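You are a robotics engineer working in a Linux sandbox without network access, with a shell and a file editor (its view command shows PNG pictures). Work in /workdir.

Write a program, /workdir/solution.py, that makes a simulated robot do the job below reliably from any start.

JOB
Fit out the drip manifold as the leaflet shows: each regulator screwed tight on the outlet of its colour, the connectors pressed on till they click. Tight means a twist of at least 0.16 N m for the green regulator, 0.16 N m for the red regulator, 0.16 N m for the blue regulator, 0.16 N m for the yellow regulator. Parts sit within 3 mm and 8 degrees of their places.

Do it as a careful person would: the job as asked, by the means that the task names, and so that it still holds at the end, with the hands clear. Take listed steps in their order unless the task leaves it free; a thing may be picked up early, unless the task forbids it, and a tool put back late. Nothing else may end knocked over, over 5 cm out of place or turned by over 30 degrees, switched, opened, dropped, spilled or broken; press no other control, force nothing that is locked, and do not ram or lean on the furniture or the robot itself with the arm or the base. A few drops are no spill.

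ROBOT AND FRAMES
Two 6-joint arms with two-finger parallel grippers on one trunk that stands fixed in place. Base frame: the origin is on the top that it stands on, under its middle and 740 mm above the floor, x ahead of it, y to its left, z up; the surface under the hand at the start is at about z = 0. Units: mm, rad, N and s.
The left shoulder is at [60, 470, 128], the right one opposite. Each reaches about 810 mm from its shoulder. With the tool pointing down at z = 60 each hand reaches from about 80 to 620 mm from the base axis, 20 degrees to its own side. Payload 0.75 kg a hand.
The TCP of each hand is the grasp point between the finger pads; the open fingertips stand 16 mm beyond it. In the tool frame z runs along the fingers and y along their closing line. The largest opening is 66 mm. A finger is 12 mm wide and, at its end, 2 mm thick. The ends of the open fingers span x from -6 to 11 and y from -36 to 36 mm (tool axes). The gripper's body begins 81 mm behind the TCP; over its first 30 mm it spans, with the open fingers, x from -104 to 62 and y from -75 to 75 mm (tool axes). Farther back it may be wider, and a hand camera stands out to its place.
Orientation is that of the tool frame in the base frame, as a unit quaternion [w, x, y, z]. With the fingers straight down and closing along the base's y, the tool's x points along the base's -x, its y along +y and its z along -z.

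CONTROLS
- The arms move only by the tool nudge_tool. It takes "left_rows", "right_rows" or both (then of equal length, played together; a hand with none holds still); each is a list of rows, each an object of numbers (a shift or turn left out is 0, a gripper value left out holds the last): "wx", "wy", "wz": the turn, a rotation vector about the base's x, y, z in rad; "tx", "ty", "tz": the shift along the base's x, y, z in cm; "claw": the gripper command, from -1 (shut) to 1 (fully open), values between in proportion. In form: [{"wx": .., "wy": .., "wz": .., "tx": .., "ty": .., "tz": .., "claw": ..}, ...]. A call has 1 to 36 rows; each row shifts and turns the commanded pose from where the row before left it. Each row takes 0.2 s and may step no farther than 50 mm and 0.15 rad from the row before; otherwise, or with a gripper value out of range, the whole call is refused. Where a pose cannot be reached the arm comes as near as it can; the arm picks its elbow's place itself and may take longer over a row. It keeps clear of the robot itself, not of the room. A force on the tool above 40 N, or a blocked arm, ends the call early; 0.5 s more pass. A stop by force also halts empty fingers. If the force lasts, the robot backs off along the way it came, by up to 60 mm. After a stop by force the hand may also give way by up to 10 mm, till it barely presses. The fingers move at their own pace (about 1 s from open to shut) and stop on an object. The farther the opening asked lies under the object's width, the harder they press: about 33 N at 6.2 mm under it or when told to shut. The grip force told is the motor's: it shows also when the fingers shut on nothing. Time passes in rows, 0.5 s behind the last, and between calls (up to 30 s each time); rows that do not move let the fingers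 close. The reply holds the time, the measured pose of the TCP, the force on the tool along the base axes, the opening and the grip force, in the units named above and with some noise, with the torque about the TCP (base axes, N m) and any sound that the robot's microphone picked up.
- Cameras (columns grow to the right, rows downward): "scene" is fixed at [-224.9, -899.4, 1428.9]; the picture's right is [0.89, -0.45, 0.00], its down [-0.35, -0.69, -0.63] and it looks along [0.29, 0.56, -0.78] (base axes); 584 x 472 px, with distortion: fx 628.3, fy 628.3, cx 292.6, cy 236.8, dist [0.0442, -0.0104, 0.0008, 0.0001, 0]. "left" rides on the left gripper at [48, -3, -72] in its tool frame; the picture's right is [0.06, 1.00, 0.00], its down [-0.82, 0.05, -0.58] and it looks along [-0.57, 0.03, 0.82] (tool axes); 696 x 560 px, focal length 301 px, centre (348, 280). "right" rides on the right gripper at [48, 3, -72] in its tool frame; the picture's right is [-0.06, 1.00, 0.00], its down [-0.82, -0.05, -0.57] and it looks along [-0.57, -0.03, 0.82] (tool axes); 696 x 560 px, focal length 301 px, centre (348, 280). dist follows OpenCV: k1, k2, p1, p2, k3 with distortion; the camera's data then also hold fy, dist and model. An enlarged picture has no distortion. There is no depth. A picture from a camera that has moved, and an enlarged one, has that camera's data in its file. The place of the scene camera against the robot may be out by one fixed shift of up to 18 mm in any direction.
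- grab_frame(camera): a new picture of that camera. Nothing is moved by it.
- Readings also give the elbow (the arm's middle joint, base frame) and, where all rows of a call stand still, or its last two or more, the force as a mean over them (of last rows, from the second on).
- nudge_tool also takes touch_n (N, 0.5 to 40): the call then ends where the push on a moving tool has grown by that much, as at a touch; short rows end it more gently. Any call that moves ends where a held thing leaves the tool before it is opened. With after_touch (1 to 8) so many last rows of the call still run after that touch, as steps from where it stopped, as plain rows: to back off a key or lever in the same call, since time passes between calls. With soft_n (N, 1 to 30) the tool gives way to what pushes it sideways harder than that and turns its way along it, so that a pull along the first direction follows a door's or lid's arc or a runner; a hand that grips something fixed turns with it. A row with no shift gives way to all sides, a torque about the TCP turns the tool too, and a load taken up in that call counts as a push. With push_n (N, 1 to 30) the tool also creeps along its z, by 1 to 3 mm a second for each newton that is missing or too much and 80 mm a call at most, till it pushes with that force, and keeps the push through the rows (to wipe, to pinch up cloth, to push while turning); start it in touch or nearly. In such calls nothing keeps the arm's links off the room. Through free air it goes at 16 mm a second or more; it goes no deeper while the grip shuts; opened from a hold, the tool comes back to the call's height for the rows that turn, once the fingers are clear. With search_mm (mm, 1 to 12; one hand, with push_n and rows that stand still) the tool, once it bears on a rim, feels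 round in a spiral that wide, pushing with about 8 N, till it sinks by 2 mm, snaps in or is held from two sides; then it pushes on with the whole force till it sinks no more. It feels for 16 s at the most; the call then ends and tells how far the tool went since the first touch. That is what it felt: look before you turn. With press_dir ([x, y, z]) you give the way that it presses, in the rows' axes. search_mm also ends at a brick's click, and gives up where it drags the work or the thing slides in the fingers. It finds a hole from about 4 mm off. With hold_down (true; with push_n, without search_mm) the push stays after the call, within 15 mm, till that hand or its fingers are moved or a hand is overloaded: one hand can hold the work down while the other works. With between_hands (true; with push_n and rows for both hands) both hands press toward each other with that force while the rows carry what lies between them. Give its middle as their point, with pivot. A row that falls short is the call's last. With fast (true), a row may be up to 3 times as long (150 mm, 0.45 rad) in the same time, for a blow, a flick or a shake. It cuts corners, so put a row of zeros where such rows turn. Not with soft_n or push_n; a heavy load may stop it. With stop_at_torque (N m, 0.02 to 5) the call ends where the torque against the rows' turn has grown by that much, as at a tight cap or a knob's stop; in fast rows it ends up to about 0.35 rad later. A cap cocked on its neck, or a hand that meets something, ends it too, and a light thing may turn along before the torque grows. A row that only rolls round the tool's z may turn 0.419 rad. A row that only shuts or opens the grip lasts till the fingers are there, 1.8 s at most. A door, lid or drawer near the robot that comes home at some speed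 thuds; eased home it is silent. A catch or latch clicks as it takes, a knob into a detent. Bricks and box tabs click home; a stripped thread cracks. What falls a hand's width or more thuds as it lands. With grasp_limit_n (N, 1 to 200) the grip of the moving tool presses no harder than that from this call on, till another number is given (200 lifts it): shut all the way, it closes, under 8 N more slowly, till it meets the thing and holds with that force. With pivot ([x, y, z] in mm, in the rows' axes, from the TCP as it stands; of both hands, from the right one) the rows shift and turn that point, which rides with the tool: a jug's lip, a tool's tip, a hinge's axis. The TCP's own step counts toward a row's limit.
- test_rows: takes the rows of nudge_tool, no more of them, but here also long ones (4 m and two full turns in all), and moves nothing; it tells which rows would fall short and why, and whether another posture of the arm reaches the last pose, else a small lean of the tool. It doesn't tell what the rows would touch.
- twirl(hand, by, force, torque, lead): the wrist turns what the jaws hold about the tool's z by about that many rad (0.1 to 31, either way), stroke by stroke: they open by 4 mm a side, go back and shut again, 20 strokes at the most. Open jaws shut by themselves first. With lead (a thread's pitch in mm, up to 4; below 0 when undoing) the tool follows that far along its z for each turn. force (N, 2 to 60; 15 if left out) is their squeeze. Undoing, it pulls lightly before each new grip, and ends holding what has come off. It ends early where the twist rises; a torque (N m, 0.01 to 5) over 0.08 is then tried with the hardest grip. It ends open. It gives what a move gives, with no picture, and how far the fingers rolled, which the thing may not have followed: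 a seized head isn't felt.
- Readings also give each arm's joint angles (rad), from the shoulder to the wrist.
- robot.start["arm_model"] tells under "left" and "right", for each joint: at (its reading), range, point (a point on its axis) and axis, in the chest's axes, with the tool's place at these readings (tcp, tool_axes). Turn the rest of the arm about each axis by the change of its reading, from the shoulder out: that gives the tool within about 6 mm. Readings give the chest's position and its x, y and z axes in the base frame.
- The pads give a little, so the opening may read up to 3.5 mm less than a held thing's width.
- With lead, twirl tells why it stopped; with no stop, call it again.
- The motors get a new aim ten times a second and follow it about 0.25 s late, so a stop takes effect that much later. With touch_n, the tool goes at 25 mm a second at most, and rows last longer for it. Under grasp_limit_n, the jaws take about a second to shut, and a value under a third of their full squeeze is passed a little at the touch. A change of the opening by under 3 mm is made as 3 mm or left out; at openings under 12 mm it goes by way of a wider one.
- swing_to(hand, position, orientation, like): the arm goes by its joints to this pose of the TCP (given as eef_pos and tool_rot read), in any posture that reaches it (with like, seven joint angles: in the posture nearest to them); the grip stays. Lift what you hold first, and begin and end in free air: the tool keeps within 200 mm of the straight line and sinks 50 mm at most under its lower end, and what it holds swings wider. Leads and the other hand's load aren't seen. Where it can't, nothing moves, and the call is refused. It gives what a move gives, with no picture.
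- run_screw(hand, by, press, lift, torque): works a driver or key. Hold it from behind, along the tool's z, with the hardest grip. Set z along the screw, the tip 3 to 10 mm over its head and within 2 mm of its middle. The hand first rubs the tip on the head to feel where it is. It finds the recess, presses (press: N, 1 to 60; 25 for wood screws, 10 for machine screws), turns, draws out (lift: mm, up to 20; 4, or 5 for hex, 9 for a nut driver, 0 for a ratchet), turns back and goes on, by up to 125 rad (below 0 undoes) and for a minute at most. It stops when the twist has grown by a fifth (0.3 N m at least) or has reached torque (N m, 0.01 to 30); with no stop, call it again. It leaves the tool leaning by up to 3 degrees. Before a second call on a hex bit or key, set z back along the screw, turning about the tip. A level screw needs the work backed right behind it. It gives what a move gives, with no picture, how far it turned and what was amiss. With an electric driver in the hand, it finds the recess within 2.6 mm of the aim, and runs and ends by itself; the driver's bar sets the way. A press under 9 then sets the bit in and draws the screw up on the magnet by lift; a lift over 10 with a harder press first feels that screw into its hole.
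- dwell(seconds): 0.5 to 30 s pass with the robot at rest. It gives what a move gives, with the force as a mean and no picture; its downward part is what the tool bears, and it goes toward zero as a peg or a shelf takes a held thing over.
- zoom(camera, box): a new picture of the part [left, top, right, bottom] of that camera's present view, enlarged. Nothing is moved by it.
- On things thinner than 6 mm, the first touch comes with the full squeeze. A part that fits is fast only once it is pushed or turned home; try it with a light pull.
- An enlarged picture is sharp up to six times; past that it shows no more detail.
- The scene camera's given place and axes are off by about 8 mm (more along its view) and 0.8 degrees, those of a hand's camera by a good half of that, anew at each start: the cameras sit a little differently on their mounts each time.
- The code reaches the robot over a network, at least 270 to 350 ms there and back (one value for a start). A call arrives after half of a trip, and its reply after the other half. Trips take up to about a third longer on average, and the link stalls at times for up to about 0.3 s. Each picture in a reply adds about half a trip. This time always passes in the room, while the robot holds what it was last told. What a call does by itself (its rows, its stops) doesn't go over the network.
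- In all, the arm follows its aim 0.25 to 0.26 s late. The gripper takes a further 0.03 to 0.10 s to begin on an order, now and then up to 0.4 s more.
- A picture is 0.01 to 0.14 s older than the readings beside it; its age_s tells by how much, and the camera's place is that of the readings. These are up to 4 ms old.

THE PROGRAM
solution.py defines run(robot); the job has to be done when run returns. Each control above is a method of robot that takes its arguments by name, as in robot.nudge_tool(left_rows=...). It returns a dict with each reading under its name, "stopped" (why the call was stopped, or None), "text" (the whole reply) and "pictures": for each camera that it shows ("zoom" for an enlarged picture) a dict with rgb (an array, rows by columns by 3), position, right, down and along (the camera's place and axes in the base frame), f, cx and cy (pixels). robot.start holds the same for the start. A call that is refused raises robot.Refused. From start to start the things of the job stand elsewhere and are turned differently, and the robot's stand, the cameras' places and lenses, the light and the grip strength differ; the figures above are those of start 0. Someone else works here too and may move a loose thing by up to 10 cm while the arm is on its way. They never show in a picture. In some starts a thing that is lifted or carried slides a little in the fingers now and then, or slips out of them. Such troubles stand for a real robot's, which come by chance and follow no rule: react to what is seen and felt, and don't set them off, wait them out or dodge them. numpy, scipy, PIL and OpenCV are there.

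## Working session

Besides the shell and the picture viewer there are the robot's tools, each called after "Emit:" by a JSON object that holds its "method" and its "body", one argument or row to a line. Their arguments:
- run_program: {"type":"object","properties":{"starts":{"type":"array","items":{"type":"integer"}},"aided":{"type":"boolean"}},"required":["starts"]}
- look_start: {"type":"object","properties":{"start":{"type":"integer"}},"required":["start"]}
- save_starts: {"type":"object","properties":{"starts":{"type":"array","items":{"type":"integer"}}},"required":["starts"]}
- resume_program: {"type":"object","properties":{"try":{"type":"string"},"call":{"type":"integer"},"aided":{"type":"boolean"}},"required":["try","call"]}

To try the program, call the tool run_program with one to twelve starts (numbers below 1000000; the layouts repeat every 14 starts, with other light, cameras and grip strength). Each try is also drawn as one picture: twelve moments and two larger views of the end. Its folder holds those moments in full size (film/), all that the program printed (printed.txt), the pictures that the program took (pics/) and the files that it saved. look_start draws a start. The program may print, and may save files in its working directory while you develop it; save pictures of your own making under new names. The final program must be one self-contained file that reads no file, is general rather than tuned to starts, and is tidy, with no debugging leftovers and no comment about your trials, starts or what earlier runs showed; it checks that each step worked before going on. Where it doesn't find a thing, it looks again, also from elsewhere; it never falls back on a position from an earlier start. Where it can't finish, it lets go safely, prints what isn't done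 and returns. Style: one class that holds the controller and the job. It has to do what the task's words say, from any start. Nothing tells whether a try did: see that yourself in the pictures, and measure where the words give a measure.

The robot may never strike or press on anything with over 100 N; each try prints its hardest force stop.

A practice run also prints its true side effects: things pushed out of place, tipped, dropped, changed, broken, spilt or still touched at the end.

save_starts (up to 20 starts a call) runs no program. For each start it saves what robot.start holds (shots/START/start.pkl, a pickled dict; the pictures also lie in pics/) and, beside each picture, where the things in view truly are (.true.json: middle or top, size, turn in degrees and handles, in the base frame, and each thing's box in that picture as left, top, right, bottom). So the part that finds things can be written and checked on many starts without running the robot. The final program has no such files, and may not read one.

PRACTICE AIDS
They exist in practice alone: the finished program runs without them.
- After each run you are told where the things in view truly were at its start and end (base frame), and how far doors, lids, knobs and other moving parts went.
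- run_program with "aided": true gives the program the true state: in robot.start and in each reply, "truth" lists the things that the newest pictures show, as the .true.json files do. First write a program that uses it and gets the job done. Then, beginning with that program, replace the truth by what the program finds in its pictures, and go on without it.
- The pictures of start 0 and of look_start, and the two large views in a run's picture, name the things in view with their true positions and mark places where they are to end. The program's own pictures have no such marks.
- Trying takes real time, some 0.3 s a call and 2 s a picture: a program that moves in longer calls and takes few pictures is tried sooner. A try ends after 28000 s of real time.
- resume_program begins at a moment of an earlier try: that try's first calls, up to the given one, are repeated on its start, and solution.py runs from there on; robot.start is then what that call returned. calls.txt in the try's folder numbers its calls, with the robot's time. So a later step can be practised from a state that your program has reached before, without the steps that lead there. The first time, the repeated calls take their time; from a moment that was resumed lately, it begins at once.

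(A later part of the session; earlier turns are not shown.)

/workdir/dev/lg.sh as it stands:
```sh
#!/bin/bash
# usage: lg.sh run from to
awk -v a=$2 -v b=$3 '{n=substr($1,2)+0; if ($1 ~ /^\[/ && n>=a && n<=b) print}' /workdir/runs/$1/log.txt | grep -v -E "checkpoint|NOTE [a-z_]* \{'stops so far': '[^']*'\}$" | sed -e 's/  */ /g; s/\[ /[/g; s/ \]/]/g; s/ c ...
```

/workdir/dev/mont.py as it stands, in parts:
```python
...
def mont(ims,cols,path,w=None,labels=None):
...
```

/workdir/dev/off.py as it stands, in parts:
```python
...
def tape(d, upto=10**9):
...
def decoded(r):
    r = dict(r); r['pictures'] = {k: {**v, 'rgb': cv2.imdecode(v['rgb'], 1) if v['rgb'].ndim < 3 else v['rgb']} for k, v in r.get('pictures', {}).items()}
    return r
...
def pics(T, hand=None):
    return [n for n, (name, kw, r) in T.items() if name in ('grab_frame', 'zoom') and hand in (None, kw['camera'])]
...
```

```bash
cd /workdir; for s in 32 33 34; do echo == $s; grep -E "DROPPED|MISHAP|SET DOWN|searched|PICK" runs/016_start$s/log.txt | grep -v "MISHAP dropped" | sed -e 's/  */ /g; s/\[ /[/g; s/ \]/]/g' | cut -c1-110 | awk 'NR<=45'; done
```

```text
== 32
[43 51] PICK strainer white [297.19 213.89 8.96] [-0. 0. 1.] for 1
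[59 76] DROPPED strainer [280.26 7.76 111.26]
[90 119] searched True [120.84 -124.46 14.62] [-0.73 -0.67 -0.14]
[90 119] PICK strainer white [120.84 -124.46 14.62] [-0.73 -0.67 -0.14] for 1
[104 147] SET DOWN right slant 0.99 True
[117 171] PICK strainer white [144.51 -129.97 0.08] [0. 0. 1.] for 1
[145 210] PICK strainer white [231.28 208.44 8.93] [0. -0. 1.] for 2
[158 231] SET DOWN left slant 0.01 True
[160 237] DROPPED strainer [156.29 25.52 104.88]
[170 250] searched True [211.46 116.75 12.1] [-0. -0. 1.]
[170 250] PICK strainer white [211.46 116.75 12.1] [-0. -0. 1.] for 2
[186 273] SET DOWN left slant 0.00 True
[199 291] PICK strainer white [142.31 -2.59 -0.16] [-0. -0. 1.] for 2
[233 339] PICK strainer white [371.83 208.24 8.98] [0. -0. 1.] for 0
[251 366] DROPPED strainer [283.34 81.44 122.06]
[261 378] searched True [280.23 82.69 80.16] [-0.16 0.09 0.98]
[261 378] PICK strainer white [280.23 82.69 80.16] [-0.16 0.09 0.98] for 0
[272 396] MISHAP the fingers don't hold the strainer
[287 413] searched True [283.57 84.36 89.28] [-0.01 0.09 1.]
[287 413] PICK strainer white [283.57 84.36 89.28] [-0.01 0.09 1.] for 0
[299 432] MISHAP the fingers don't hold the strainer
[314 448] searched True [284.24 84.07 88.35] [-0.02 0.08 1.]
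[314 448] PICK strainer white [284.24 84.07 88.35] [-0.02 0.08 1.] for 0
[326 467] MISHAP the fingers don't hold the strainer
[342 482] searched True [361.07 -77.32 5.91] [0.56 -0.8 0.23]
[342 482] PICK strainer white [361.07 -77.32 5.91] [0.56 -0.8 0.23] for 0
[367 520] SET DOWN right slant 2.35 True
[398 560] MISHAP the strainer doesn't get down to the table
[402 567] SET DOWN right slant 2.35 True
[431 601] MISHAP the strainer doesn't get down to the table
[435 608] SET DOWN right slant 2.34 True
[464 642] MISHAP the strainer doesn't get down to the table
[468 650] SET DOWN right slant 2.34 True
[497 684] MISHAP the strainer doesn't get down to the table
[501 691] SET DOWN right slant 2.34 True
[530 725] MISHAP the strainer doesn't get down to the table
[534 732] SET DOWN right slant 2.34 True
[563 766] MISHAP the strainer doesn't get down to the table
[567 774] SET DOWN right slant 2.34 True
[596 809] MISHAP the strainer doesn't get down to the table
[600 816] SET DOWN right slant 2.34 True
[629 850] MISHAP the strainer doesn't get down to the table
[633 857] SET DOWN right slant 2.34 True
[662 891] MISHAP the strainer doesn't get down to the table
[666 898] SET DOWN right slant 2.33 True
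== 33
[49 58] PICK strainer white [296.98 261.36 8.99] [0. 0. 1.] for 2
[62 79] DROPPED strainer [286.09 151.35 124.02]
[72 91] searched True [275.14 137.04 82.06] [-0.09 0.01 1.]
[72 91] PICK strainer white [275.14 137.04 82.06] [-0.09 0.01 1.] for 2
[84 109] MISHAP the fingers don't hold the strainer
[99 125] searched True [280.26 135.52 88.08] [0.01 -0.09 1.]
[99 125] PICK strainer white [280.26 135.52 88.08] [0.01 -0.09 1.] for 2
[112 144] MISHAP the fingers don't hold the strainer
[127 160] searched True [282.04 135.98 88.55] [0.01 -0.09 1.]
[127 160] PICK strainer white [282.04 135.98 88.55] [0.01 -0.09 1.] for 2
[140 179] MISHAP the fingers don't hold the strainer
[155 195] searched True [282.85 136.46 83.15] [0.02 -0.07 1.]
[155 195] PICK strainer white [282.85 136.46 83.15] [0.02 -0.07 1.] for 2
[167 213] MISHAP the fingers don't hold the strainer
[183 229] searched True [297.97 230.82 -4.15] [0.01 -0.36 0.93]
[183 229] PICK strainer white [234.99 263.79 9.01] [0. -0. 1.] for 2
[210 271] PICK strainer white [297.4 213.9 9.01] [-0. -0. 1.] for 1
[239 311] PICK strainer white [374.72 261.69 8.96] [0. -0. 1.] for 3
[253 332] SET DOWN left slant 0.01 True
[255 337] DROPPED strainer [237.65 113.79 121.35]
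[265 349] searched True [203.97 325.81 18.58] [0.76 -0.64 -0.03]
[265 349] PICK strainer white [444.23 260.86 9.09] [0. -0. 1.] for 3
[277 371] SET DOWN left slant 0.00 True
[296 397] PICK strainer white [143.23 -0.1 0.56] [0. 0. 1.] for 3
[318 431] DROPPED strainer [278.81 -101.7 110.31]
[334 450] searched True [279.69 -102.39 72.23] [-0. 0.02 1.]
[334 450] PICK regulator red [236.06 338.67 9.11] [-0. 0. 1.] for 0
[348 471] SET DOWN left slant 0.00 False
[362 489] PICK strainer white [204.04 326.41 17.78] [0.76 -0.64 -0.03] for 0
[385 520] SET DOWN left slant 1.60 True
[399 542] PICK strainer white [138.85 168.84 8.61] [-0. -1. -0.02] for 0
[413 568] SET DOWN left slant 2.27 True
[443 609] MISHAP the strainer doesn't get down to the table
[447 616] SET DOWN left slant 2.31 True
[476 650] MISHAP the strainer doesn't get down to the table
[480 657] SET DOWN left slant 2.33 True
[509 691] MISHAP the strainer doesn't get down to the table
[513 698] SET DOWN left slant 2.33 True
[542 732] MISHAP the strainer doesn't get down to the table
[546 739] SET DOWN left slant 2.33 True
[575 773] MISHAP the strainer doesn't get down to the table
[579 780] SET DOWN left slant 2.33 True
[608 814] MISHAP the strainer doesn't get down to the table
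[612 821] SET DOWN left slant 2.33 True
[641 856] MISHAP the strainer doesn't get down to the table
== 34
[49 59] PICK strainer white [303.99 267.11 8.97] [-0. -0. 1.] for 2
[61 78] DROPPED strainer [301.77 268.93 103.54]
[71 92] searched True [293.15 273.63 9.14] [-0.84 0.53 0.14]
[71 92] PICK strainer white [232.96 267.04 8.97] [0. 0. 1.] for 2
[86 119] DROPPED strainer [284.29 -18.54 96.94]
[138 189] searched False [284.19 -19.33 84.28] [-1. -0. 0.01]
[138 189] PICK regulator red [233.65 348.56 9.1] [-0. 0. 1.] for 2
[151 209] SET DOWN left slant 0.00 False
[211 289] searched False [285.19 -10.83 71.5] [0.36 0. 0.93]
[211 289] PICK regulator yellow [302.58 348.88 9.03] [-0. 0. 1.] for 2
[224 309] SET DOWN left slant 0.00 False
[225 312] DROPPED regulator [300.25 350.16 101.44]
[282 394] searched False [285.21 -10.86 71.51] [0. 0. 1.]
[282 394] PICK regulator yellow [299.62 347.91 8.52] [0. 0. 1.] for 2
[294 412] SET DOWN left slant 0.00 False
[309 434] PICK strainer white [292.17 279.85 15.71] [-0.83 0.56 0.02] for 2
[331 466] SET DOWN left slant 2.26 True
[336 478] MISHAP stopped in row 4 (left hand): the force on the tool passed its limit at 40 N (the readings ar
[340 486] SET DOWN left slant 2.26 True
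[343 490] MISHAP the strainer has slid in the fingers
[347 498] SET DOWN left slant 2.81 True
[376 531] MISHAP the strainer doesn't get down to the table
[380 538] SET DOWN left slant 2.83 True
[409 569] MISHAP the strainer doesn't get down to the table
[413 575] SET DOWN left slant 2.84 True
[442 606] MISHAP the strainer doesn't get down to the table
[446 611] SET DOWN left slant 2.84 True
[475 645] MISHAP the strainer doesn't get down to the table
[478 650] SET DOWN left slant 2.85 True
[507 684] MISHAP the strainer doesn't get down to the table
[510 689] SET DOWN left slant 2.85 True
[539 720] MISHAP the strainer doesn't get down to the table
[542 724] SET DOWN left slant 2.85 True
[571 755] MISHAP the strainer doesn't get down to the table
[574 759] SET DOWN left slant 2.86 True
[603 791] MISHAP the strainer doesn't get down to the table
[606 795] SET DOWN left slant 2.86 True
[635 827] MISHAP the strainer doesn't get down to the table
[638 831] SET DOWN left slant 2.86 True
[667 863] MISHAP the strainer doesn't get down to the table
[670 867] SET DOWN left slant 2.91 True
[699 899] MISHAP the strainer doesn't get down to the table
[702 903] SET DOWN left slant 2.92 True
[731 935] MISHAP the strainer doesn't get down to the table
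[734 939] SET DOWN left slant 2.93 True
```

```bash
cd /workdir; dev/lg.sh 016_start32 342 399 | grep -v -E "try |patch" | cut -c1-150; echo; dev/lg.sh 016_start33 362 420 | grep -E "best|picked|hold|PICK|SET|grip"; dev/lg.sh 016_start34 309 343 | grep -v -E "try |patch|fit " | cut -c1-150
```

```text
[342 482] searched True [361.07 -77.32 5.91] [0.56 -0.8 0.23]
[342 482] best grip right x [-0.46 0.66 0.59] y [0.82 0.57 0.] 16 room 18.4 cost 6.8
[342 482] PICK strainer white [361.07 -77.32 5.91] [0.56 -0.8 0.23] for 0
[342 482] best grip right x [-0.46 0.66 0.59] y [0.82 0.57 0.] 16 room 18.4 cost 6.8
[343 488] glide l [-101.06 269.35 -7.86] -> [-1.65 4.31 -6.3] [0.75 0.3 -0.12] F [0.8, -0.7, 1.4] 
[344 490] glide r [152.19 277.03 -96.96] -> [1.03 4.05 6.15] [1.4 -0.27 -0.11] F [-3.1, -2.1, -1.4] 
[345 492] glide r [1.03 4.05 -68.31] -> [-2.26 -2.6 -5.76] [-0.55 0.8 0.1] F [1.5, 0.5, 1.0] 
[346 492] fit right str0.52 man0.94 man1.00 fin0.99
[347 492] fit right fin0.99
[347 492] best grip right x [-0.44 0.68 0.59] y [0.84 0.54 0.] 16 room 9.4 cost 27.9
[348 496] glide r [0. 0. 78.59] -> [1.65 -0.71 18.25] [0.8 -1.78 0.29] F [0.2, 0.7, -2.3] 
[349 498] glide r [1.65 -0.71 11.25] -> [-0.6 -0.71 -0.81] [0.19 -0.14 -0.03] F [1.9, 0.3, -2.9] 
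[350 499] glide r [-15.3 14.51 -3.81] -> [-1.09 -1.42 -4.03] [-0.07 0.82 -0.37] F [5.5, 4.1, 0.3] 
[351 500] glide r [-1.09 -1.42 -74.11] -> [1.87 0.92 -12.63] [-0.93 1. 0.04] F [0.9, 0.4, 0.8] 
[352 500] fit right str0.69 man0.89 man0.99 fin0.98
[353 500] fit right fin0.98
[354 504] glide r [2.92 0.5 -23.27] -> [3.15 1.82 4.18] [0.34 -0.56 -0.18] F [-3.1, -3.0, 0.3] 
[355 504] fit right fin0.98
[356 506] glide r [3.01 1.94 -5.57] -> [-0.15 0.17 -0.59] [0.16 -0.03 0.16] F [-1.4, -1.2, 1.6] 
[357 507] glide r [-0.15 0.17 -3.6] -> [-1.16 -0.56 -2.] [0.06 0.26 0.24] F [-1.0, -1.8, 1.0] 
[358 508] glide r [-1.16 -0.56 -2.97] -> [-1.4 -2.13 -1.48] [-0.62 0.42 -0.09] F [0.3, 0.3, 1.4] 
[359 510] glide r [-1.4 -2.13 -11.95] -> [0.12 0.35 -0.44] [-0.19 0.15 -0.09] F [1.4, 0.1, 2.1] 
[360 511] glide r [0.12 0.35 -2.42] -> [1. 0.78 1.08] [0.29 -0.32 0.13] F [-1.4, -1.1, 0.2] 
[361 512] glide r [1. 0.78 -2.97] -> [1.19 0.96 1.92] [0.37 -0.57 -0.13] F [-1.8, -2.2, 1.1] 
[362 513] glide r [1.19 0.96 -1.01] -> [-1.75 -0.6 -0.63] [-0.1 0.42 0.2] F [1.3, 0.5, 0.7] 
[363 514] glide r [-1.75 -0.6 -0.87] -> [-1.92 -0.71 -0.68] [-0.16 0.61 0.09] F [1.0, 0.4, 1.5] 
[364 515] glide r [-1.92 -0.71 -0.8] -> [-0.48 -0.2 -0.09] [-0.11 0.17 0.13] F [0.6, 0.8, 1.1] 
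[365 516] glide r [-0.48 -0.2 -2.74] -> [2.3 0.42 -1.6] [-0.14 -0.44 -0.25] F [1.4, 0.9, 1.3] 
[366 517] glide r [2.3 0.42 -1.6] -> [2.63 0.55 1.09] [0.01 -0.7 -0.18] F [-6.0, -3.9, 3.0] 
[367 520] grip r 0 -> 15.1 8.0 [2.56 0.41 -0.06]
[367 520] picked right [-12.97 -0.05 -6.23] [40.58 0.11]
[367 520] SET DOWN right slant 2.35 True
[368 524] glide r [0. 0. 127.89] -> [-0.71 0.2 17.76] [0.83 -1.24 0.27] F [1.4, 0.2, -3.0] 
[369 525] glide r [-0.71 0.2 10.76] -> [-1.18 -0.11 -0.75] [0.19 -0.4 -0.14] F [-0.2, 0.4, -3.4] 
[370 528] glide r [-223.23 -189.87 -3.75] -> [-1.49 -1.93 -19.72] [0.35 2.75 0.43] F [1.5, 1.8, 0.1] 
[371 530] glide r [-1.49 -1.93 -115.6] -> [1.72 -0.26 -47.09] [-0.19 1.32 -0.16] F [-0.1, -0.3, 2.2] 
[372 530] fit right
[372 530] hold [-12.95 0.34 -7.31] [40.81 -0.67] gap 15.1 0.64
[373 532] glide r [1.85 0.55 -39.42] -> [1.36 1.06 -38.94] [-0.57 1.06 -0.48] F [2.3, 0.4, 0.3] 
[374 532] fit right
[374 532] hold [-12.92 0.38 -7.38] [40.88 -0.78] gap 15.1 0.65
[375 533] glide r [1.32 1.1 -31.41] -> [1.42 1.2 -31.21] [-0.69 1.07 -0.57] F [2.1, -0.5, 0.6] 
[376 534] glide r [1.42 1.2 -31.33] -> [1.53 1.3 -31.23] [-0.69 1.07 -0.57] F [1.3, 0.2, 0.3] 
[377 535] glide r [1.53 1.3 -31.29] -> [1.63 1.3 -31.19] [-0.69 1.07 -0.57] F [1.0, 0.4, 1.0] 
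[378 536] glide r [1.63 1.3 -31.25] -> [1.62 1.41 -31.15] [-0.69 1.07 -0.57] F [1.2, -0.4, 0.6] 
[379 537] glide r [1.62 1.41 -31.21] -> [1.62 1.32 -30.91] [-0.69 1.07 -0.57] F [0.9, 0.5, 0.1] 
[380 538] glide r [1.62 1.32 -31.09] -> [1.62 1.42 -31.] [-0.69 1.07 -0.57] F [1.5, 0.8, 0.2] 
[381 539] glide r [1.62 1.42 -31.05] -> [1.72 1.42 -31.05] [-0.69 1.07 -0.57] F [1.1, 0.6, 0.0] 
[382 540] glide r [1.72 1.42 -31.05] -> [1.71 1.43 -30.95] [-0.62 0.99 -0.61] F [1.0, -1.0, 0.0] 
[383 542] glide r [1.71 1.43 -4.17] -> [1.84 1.51 -4.07] [-0.63 0.99 -0.61] F [0.3, 0.3, -0.5] 
[384 543] glide r [1.84 1.51 -4.17] -> [1.84 1.51 -4.17] [-0.63 0.99 -0.61] F [0.6, 0.0, -0.2] 
[385 544] glide r [1.84 1.51 -4.17] -> [1.84 1.51 -4.07] [-0.63 0.99 -0.61] F [1.0, 0.0, 0.1] 
[386 545] glide r [1.84 1.51 -4.17] -> [1.94 1.61 -4.17] [-0.63 0.99 -0.61] F [0.4, 0.2, -0.5] 
[387 547] glide r [1.94 1.61 -4.17] -> [1.94 1.61 -4.07] [-0.63 0.99 -0.61] F [0.3, -0.6, -0.2] 
[388 548] glide r [1.94 1.61 -4.17] -> [1.94 1.62 -4.17] [-0.63 0.99 -0.61] F [-0.3, -0.1, -0.3] 
[389 549] glide r [1.94 1.62 -4.17] -> [1.94 1.62 -4.17] [-0.63 0.99 -0.61] F [0.8, 0.4, -0.8] 
[390 550] glide r [1.94 1.62 -4.17] -> [2.14 1.62 -4.16] [-0.63 0.99 -0.61] F [1.3, -0.1, -0.6] 
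[391 551] glide r [2.14 1.62 -4.17] -> [2.24 1.62 -4.16] [-0.63 0.99 -0.61] F [0.7, -0.4, -0.9] 
[392 553] glide r [2.24 1.62 -4.17] -> [2.24 1.62 -4.17] [-0.63 0.99 -0.61] F [0.9, -0.4, -0.6] 
[393 554] glide r [2.24 1.62 -4.17] -> [2.24 1.62 -4.17] [-0.63 0.99 -0.61] F [0.7, 0.6, 0.0] 
[394 555] glide r [2.24 1.62 -4.17] -> [2.24 1.63 -4.07] [-0.63 0.99 -0.61] F [0.7, 0.1, -0.3] 
[395 556] glide r [2.24 1.63 -4.17] -> [2.24 1.63 -4.17] [-0.63 0.99 -0.61] F [1.1, 0.4, -0.5] 
[396 557] glide r [2.24 1.63 -4.17] -> [2.24 1.63 -4.17] [-0.63 0.99 -0.61] F [0.9, 0.2, -0.1] 
[397 559] glide r [2.24 1.63 -4.17] -> [2.24 1.63 -4.17] [-0.63 0.99 -0.61] F [0.9, 0.2, -0.3] 
[398 560] glide r [2.24 1.63 -4.17] -> [2.23 1.73 -4.17] [-0.63 0.99 -0.61] F [0.7, 0.4, 0.3] 
[398 560] MISHAP the strainer doesn't get down to the table

[362 489] best grip left x [-0.62 0.52 0.59] y [0.64 0.76 0.] 16 room 1.1 cost -1.4
[362 489] best grip left x [-0.62 0.52 0.59] y [0.64 0.76 0.] 16 room 1.1 cost -1.4
[362 489] best grip left x [-0.62 0.52 0.59] y [0.64 0.76 0.] 16 room 1.1 cost -1.4
[362 489] PICK strainer white [204.04 326.41 17.78] [0.76 -0.64 -0.03] for 0
[362 489] best grip left x [-0.62 0.52 0.59] y [0.64 0.76 0.] 16 room 1.1 cost -1.4
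[367 496] best grip left x [-0.76 0.65 0.] y [0.65 0.76 0.] 16 room 19.0 cost 14.7
[385 520] grip l 0 -> 15.1 8.6 [-0.21 0.22 -0.94]
[385 520] picked left [-20.84 -0.11 9.97] [57.27 0.26]
[385 520] SET DOWN left slant 1.60 True
[389 529] hold [-21.54 -0.09 10.43] [57.29 0.26] gap 15.1 0.58
[391 532] hold [-21.59 -0.07 10.56] [57.29 0.27] gap 15.1 0.60
[397 541] grip l 40 -> 38.4 0.0 [-9.86 0.31 0.83]
[399 542] best grip left x [0. 0.81 0.59] y [1. -0. 0.] 16 room 15.0 cost -1.4
[399 542] PICK strainer white [138.85 168.84 8.61] [-0. -1. -0.02] for 0
[399 542] best grip left x [0. 0.81 0.59] y [1. -0. 0.] 16 room 15.0 cost -1.4
[413 568] grip l 0 -> 15.1 9.1 [-1.28 -0.08 -1.]
[413 568] picked left [-14.24 -0.07 -5.28] [43.82 0.16]
[413 568] SET DOWN left slant 2.27 True
[417 580] hold [-14.28 -0.11 -6.43] [42.55 0.32] gap 15.1 0.65
[419 581] hold [-14.2 -0.13 -6.54] [42.17 0.38] gap 15.1 0.71
[309 434] best grip left x [-0.83 0.56 0.] y [0.56 0.83 0.] 16 room 12.0 cost 16.2
[309 434] PICK strainer white [292.17 279.85 15.71] [-0.83 0.56 0.02] for 2
[309 434] best grip left x [-0.83 0.56 0.] y [0.56 0.83 0.] 16 room 12.0 cost 16.2
[310 436] glide l [0. 0. 24.12] -> [-0.33 2.08 -0.23] [-0.1 -0.06 0.06] F [0.2, -0.3, -2.6] 
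[311 438] glide l [126.64 184.71 -10.23] -> [-1.5 3.27 -8.74] [1.47 -1.16 -0.6] F [3.2, -2.7, 1.1] 
[312 440] glide l [-1.5 3.27 -51.92] -> [0.53 -1.47 -4.93] [0.64 0.23 0.36] F [0.2, -0.1, 2.0] 
[314 440] best grip left x [-0.68 0.44 0.59] y [0.54 0.84 0.] 16 room -0.5 cost 0.1
[315 444] glide l [0. 0. 62.69] -> [3.85 -2.48 8.87] [-0.96 -1.03 0.07] F [0.1, 0.4, -2.3] 
[316 446] glide l [22.41 -15.64 -1.13] -> [-1.71 0.63 -4.72] [0.71 1.26 0.02] F [-4.1, 2.7, -1.5] 
[317 447] glide l [-1.71 0.63 -61.23] -> [-1.61 1.21 -3.41] [0.16 0.22 0.1] F [0.5, -0.6, 2.1] 
[320 450] glide l [-1.29 1.14 -20.21] -> [-0.68 0.91 0.55] [-0.09 -0.07 0.03] F [0.6, -1.1, 1.8] 
[322 453] glide l [-13.92 9.46 -6.51] -> [1.2 -1.57 6.42] [-0.97 -0.89 -0.11] F [4.0, -2.4, -1.8] 
[323 455] glide l [1.2 -1.57 -7.04] -> [-0.09 0.35 -1.31] [0.03 0.23 -0.26] F [4.1, -3.2, -0.1] 
[324 456] glide l [-0.09 0.35 -4.9] -> [-0.19 0.36 -3.11] [0.66 0.26 0.17] F [1.6, -1.8, 0.4] 
[325 457] glide l [-0.19 0.36 -4.22] -> [0.21 -0.24 -1.81] [0.41 0.22 0.21] F [-0.1, 0.5, 1.1] 
[326 459] glide l [0.21 -0.24 -3.24] -> [1.53 -1.02 1.47] [-0.31 -0.3 -0.36] F [-2.5, 1.1, 0.8] 
[327 460] glide l [1.53 -1.02 -1.27] -> [0.74 -0.93 -0.17] [-0.17 -0.22 -0.04] F [-2.5, 2.3, 1.6] 
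[328 461] glide l [0.74 -0.93 -0.84] -> [0.85 -0.85 -0.23] [-0.32 -0.33 0.02] F [-3.1, 2.7, 0.8] 
[329 462] glide l [0.85 -0.85 -0.58] -> [-0.26 -0.16 0.61] [-0.05 0.12 0.06] F [-2.4, 2.5, 0.5] 
[330 463] glide l [-0.26 -0.16 -1.87] -> [-0.8 1.03 -1.] [0.11 0.3 0.04] F [-1.7, 1.8, 0.4] 
[331 466] grip l 0 -> 15.1 8.4 [0.53 -0.9 -0.78]
[331 466] picked left [-13.54 -0.02 -2.19] [44.39 0.05]
[331 466] SET DOWN left slant 2.26 True
[332 469] glide l [0. 0. 115.51] -> [-0.09 1.07 7.24] [-0.91 -0.88 0.18] F [-0.8, 0.1, -2.5] 
[333 473] glide l [-133.3 -66.7 -2.76] -> [-1.16 0.19 -8.17] [-2.32 -0.12 0.83] F [2.2, -2.9, 0.8] 
[334 475] glide l [-1.16 0.19 -91.61] -> [-1.71 6.51 -8.24] [1.42 1.17 -0.08] F [1.1, -0.2, 12.1] 
[335 475] hold [-13.54 -0.02 -2.19] [44.39 0.05] gap 15.1 0.33
[336 478] NOTE {} stopped in row 4 (left hand): the force on the tool passed its limit at 40 N (the readings
[336 478] glide l [-0.51 7.58 -19.48] -> [-5.15 14.13 -19.1] [4.1 0.86 -1.] F [0.2, -0.5, 2.6] stopped in row 4 (left hand): the force on the tool pas
[336 478] MISHAP stopped in row 4 (left hand): the force on the tool passed its limit at 40 N (the readings are from after the stop)
[338 484] glide l [0. 0. 156.] -> [-0.33 1.09 8.5] [-0.91 -0.37 0.33] F [0.1, -0.4, -3.1] 
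[339 485] grip r 65.9 -> 65.9 0.0 [0. 0. 0.]
[340 486] grip r 65.9 -> 65.9 0.0 [0. 0. 0.]
[340 486] SET DOWN left slant 2.26 True
[341 488] glide l [-6.13 75.24 -72.12] -> [-0.15 1.75 -9.81] [0.66 0.48 0.11] F [1.6, -1.8, 0.6] 
[342 490] glide l [-0.15 1.75 -93.16] -> [-0.89 -0.99 -31.32] [0.58 0.31 -0.29] F [0.9, 0.1, 1.2] 
[343 490] hold [-5.31 0.68 -3.1] [18.73 -1.73] gap 15.1 0.50
[343 490] MISHAP the strainer has slid in the fingers
```

```bash
cd /workdir; dev/lg.sh 016_start33 397 413 | grep -E "try |fit " | cut -c1-150; echo; dev/lg.sh 016_start32 341 356 | grep -E "try |fit |patch" | tail -22| cut -c1-150; echo;  dev/lg.sh 016_start34 313 322 | grep -E "try |fit " | cut -c1-150; python3 - <<'E'
exec(open('/workdir/dev/off.py').read())
ims=[];L=[]
for run,a,b in (('016_start33',397,413),('016_start32',345,356),('016_start34',313,322),('016_start32',92,104)):
    T=tape(run,b)
    for n in [n for n in pics(T) if a<=n<=b and T[n][0]=='zoom'][:3]:
        ims.append(decoded(T[n][2])['pictures']['zoom']['rgb'][130:430,200:500]); L.append((run[-2:],n))
mont(ims,6,'/workdir/pics/a.png',330,L)
E
```

```text
[399 542] fit left reg0.81 fin1.00
[399 542] try strainer white 0.79 [138.85 168.84 8.61]
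[403 553] fit left str0.48 reg0.93 man0.91 fin1.00
[404 553] fit left reg0.63 fin1.00
[404 553] try strainer white 0.63 [138.13 168.76 8.25]
[404 553] try strainer white 0.64 [137.69 169.04 6.39]
[404 553] try strainer white 0.63 [137.97 136.83 9.95]
[406 556] fit left fin1.00
[406 556] try strainer white 0.58 [137.77 168.63 8.15]
[406 556] try strainer white 0.68 [137.54 168.67 7.32]
[406 556] try strainer white 0.77 [137.8 136.4 10.43]

[341 482] try strainer white 0.53 [376.81 -100.65 14.25]
[341 482] patch strainer white [140. 159.] 0.58 1.00 [375.79 -96.87 18.41] [-0.56 0.8 -0.21] 0.1 4
[342 482] try strainer white 0.22 [360.87 -72.08 9.]
[342 482] try strainer white 0.49 [376.91 -99.92 12.14]
[342 482] try strainer white 0.57 [361.07 -77.32 5.91]
[342 482] try strainer white 0.45 [378.5 -101.88 15.97]
[342 482] try strainer white 0.34 [370.94 -93.41 17.]
[342 482] patch strainer white [135.6 159.39] 0.57 1.00 [361.07 -77.32 5.91] [0.56 -0.8 0.23] 0.1 -2
[346 492] fit right str0.52 man0.94 man1.00 fin0.99
[347 492] fit right fin0.99
[347 492] try strainer white 0.44 [359.38 -73.44 8.57]
[347 492] try strainer white 0.65 [375.84 -97.91 17.63]
[347 492] try strainer white 0.51 [359.99 -73.79 11.15]
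[352 500] fit right str0.69 man0.89 man0.99 fin0.98
[353 500] fit right fin0.98
[353 500] try strainer white 0.57 [376.74 -98.44 18.55]
[353 500] try strainer white 0.68 [376.88 -98.47 19.44]
[353 500] try strainer white 0.64 [359.69 -71.57 19.61]
[355 504] fit right fin0.98
[355 504] try strainer white 0.63 [376.72 -98.46 19.99]
[355 504] try strainer white 0.64 [376.76 -98.63 21.45]
[355 504] try strainer white 0.57 [359.28 -71.6 18.57]

[313 440] fit left str0.64 str0.75 str0.81 fin0.98
[314 440] fit left str0.48 fin0.98
[314 440] try strainer white 0.54 [292.33 279.63 15.77]
[314 440] try strainer white 0.75 [292.31 279.99 17.]
[314 440] try strainer white 0.75 [265.18 297.46 20.85]
[318 447] fit left str0.67 str0.71 reg0.86 fin0.98
[319 447] fit left fin1.00
[319 447] try strainer white 0.62 [264.79 297.37 20.27]
[319 447] try strainer white 0.63 [292. 280.08 16.4]
[319 447] try strainer white 0.76 [264.99 297.2 19.05]
[321 450] fit left fin1.00
[321 450] try strainer white 0.71 [265.12 297.23 18.77]
[321 450] try strainer white 0.74 [265.13 297.27 18.23]
[321 450] try strainer white 0.80 [292.14 280.02 18.6]
```

View /workdir/pics/a.png

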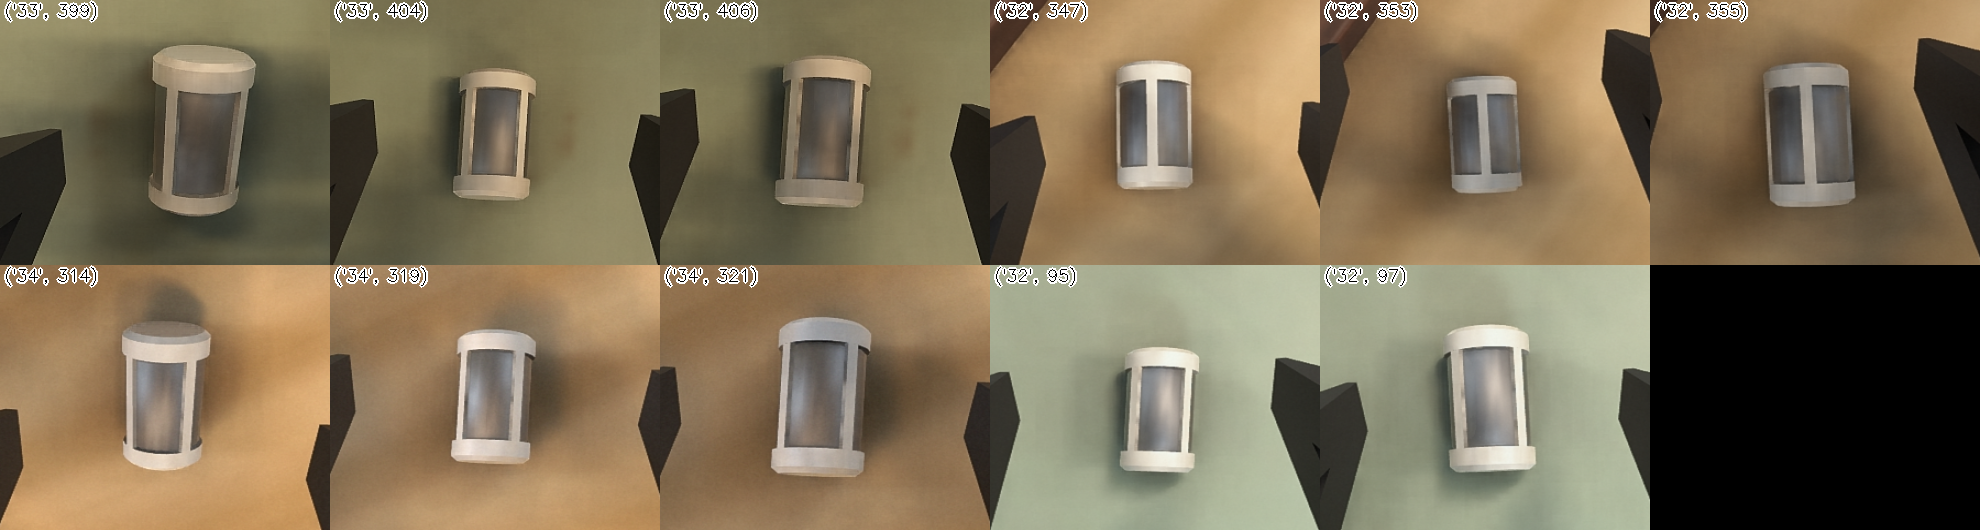

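```bash
cd /workdir; dev/lg.sh 016_start32 255 272 | grep -v glide | cut -c1-140 | head -60; dev/lg.sh 016_start34 88 100 | grep -v -E "glide|patch" | cut -c1-140 | head -40; python3 - <<'E'
exec(open('/workdir/dev/off.py').read())
ims=[];L=[]
for run,a,b in (('016_start32',255,270),('016_start33',66,80),('016_start34',88,110)):
    T=tape(run,b)
    for n in [n for n in pics(T) if a<=n<=b and T[n][0]=='zoom'][:4]:
        ims.append(decoded(T[n][2])['pictures']['zoom']['rgb'][80:480,130:560]); L.append((run[-2:],n))
mont(ims,4,'/workdir/pics/a.png',430,L)
E
```

```text
[256 375] grip l 50.2 -> 50.2 0.1 [0.15 -0.48 1.3]
[257 376] grip r 50 -> 50.0 0.3 [0. 0. 0.]
[258 377] grip r 50.0 -> 50.0 0.0 [0.02 -0.02 -0.]
[258 377] SEARCH strainer white [283.39 81.72 120.86]
[261 378] fit left str0.77 man0.88 man0.95 fin0.99
[261 378] try strainer white 0.72 [280.24 82.72 79.27]
[261 378] fit left str0.86 man0.89 man0.96 fin1.00
[261 378] fit left str0.86 str0.80 man0.89 man0.95 fin1.00
[261 378] evident True
[261 378] fit left str0.90 str0.66 reg0.89 reg0.87 man0.89 man0.95 man0.92 man0.97 fin1.00
[261 378] searched True [280.23 82.69 80.16] [-0.16 0.09 0.98]
[261 378] best grip left x [-0.85 0.49 -0.18] y [0.5 0.87 -0.] 16 room 10.3 cost 0.7
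[261 378] PICK strainer white [280.23 82.69 80.16] [-0.16 0.09 0.98] for 0
[261 378] best grip left x [-0.85 0.49 -0.18] y [0.5 0.87 -0.] 16 room 10.3 cost 0.7
[263 382] fit left str0.60 str0.74 reg0.75 reg0.92 man0.91 man1.00 man1.00 man1.00 fin0.01
[265 384] fit left man0.93 man0.98 fin0.98
[265 384] try strainer white 0.67 [279.52 84.95 78.98]
[272 396] grip l 0 -> 0.2 0.0 [-0.89 -0.29 -1.89]
[272 396] MISHAP the fingers don't hold the strainer
[89 125] grip l 50 -> 50.2 0.0 [0. 0.5 2.69]
[91 128] grip l 50.2 -> 50.2 0.0 [-0. -0.1 -0.1]
[92 129] grip r 65.9 -> 65.9 0.0 [0. 0. 0.]
[93 130] grip r 65.9 -> 65.9 0.1 [0. 0. 0.]
[93 130] SEARCH strainer white [284.51 -17.87 97.9]
[97 135] fit right man0.88 man0.88 man0.91 fin1.00
[97 135] try strainer white 0.34 [284.54 -17.1 71.5]
[97 135] try strainer white 0.32 [284.53 -17.09 91.5]
[97 135] try strainer white 0.37 [284.53 -17.09 86.2]
[97 135] try strainer white 0.37 [284.53 -17.09 70.3]
[97 135] try strainer white 0.38 [284.53 -17.09 75.6]
[97 135] fit right col0.81 col0.81 col0.94 col0.98 con0.82 con0.89 man1.00 man0.89 man0.85 man0.91 fin0.98
[100 137] fit right man0.89 man0.88 man0.90 fin1.00
[100 137] try strainer white 0.29 [284.5 -17.01 71.5]
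[100 137] try strainer white 0.35 [284.5 -17. 86.2]
[100 137] try strainer white 0.28 [284.5 -17. 91.5]
[100 137] try strainer white 0.39 [284.9 -17.35 72.63]
[100 137] try strainer white 0.35 [284.5 -17. 75.6]
[100 137] fit right col0.81 col0.84 col0.93 col0.97 con0.86 con0.91 man0.99 man0.90 man0.85 man0.91 fin0.96
```

View /workdir/pics/a.png

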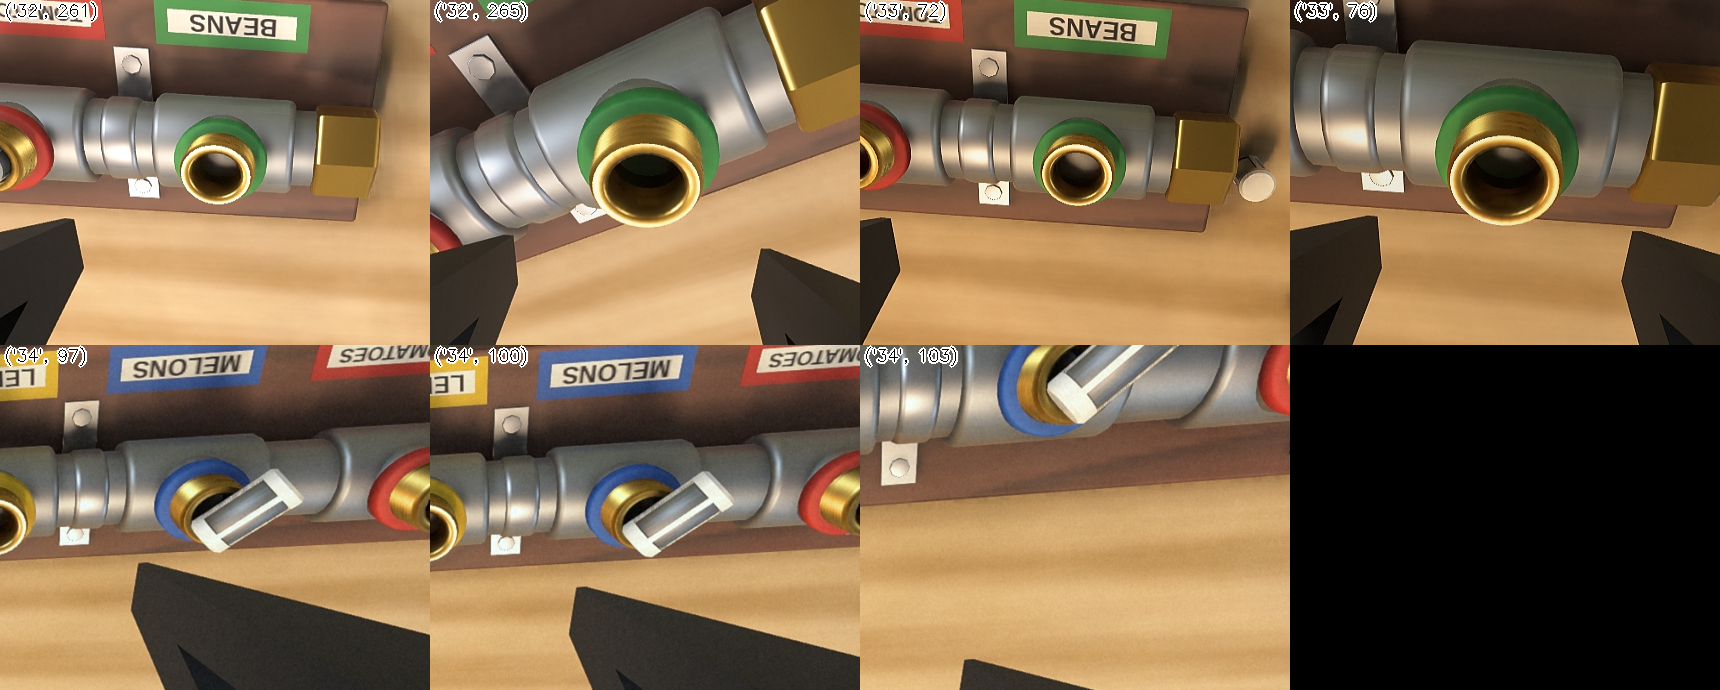

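```bash
cd /workdir; ls; ls dev; ls src; wc -l src/*; cat dev/build.sh
```

```text
__pycache__
dev
pics
runs
shots
solution.py
src
src_v1
src_v2
src_v3
src_v4
src_v5
src_v6
start0
__pycache__
ba.log
ba.py
ba2.py
build.sh
data2.pkl
dims.pkl
fing.py
fing2.py
holds.py
kin.py
kin2.py
lg.sh
mm.py
models.py
mont.py
mounts.pkl
off.py
ov.py
sub.py
t1.py
t10.py
t11.py
t12.py
t13.py
t14.py
t15.py
t16.py
t17.py
t18.py
t19.py
t2.py
t20.py
t3.py
t4.py
t5.py
t6.py
t7.py
t8.py
t9.py
tape.py
util.py
vis.py
a_head.py
b_geom.py
c_est.py
d_move.py
e_job.py
exp.py
full.py
survey.py
z_dev.py
   119 src/a_head.py
   310 src/b_geom.py
   555 src/c_est.py
   289 src/d_move.py
   455 src/e_job.py
    36 src/exp.py
     8 src/full.py
    13 src/survey.py
   141 src/z_dev.py
  1926 total
#!/bin/bash
cd /workdir/src; cat a_head.py b_geom.py c_est.py d_move.py e_job.py z_dev.py ${1:-exp.py} > /workdir/solution.py; python3 -m py_compile /workdir/solution.py && wc -l /workdir/solution.py
```

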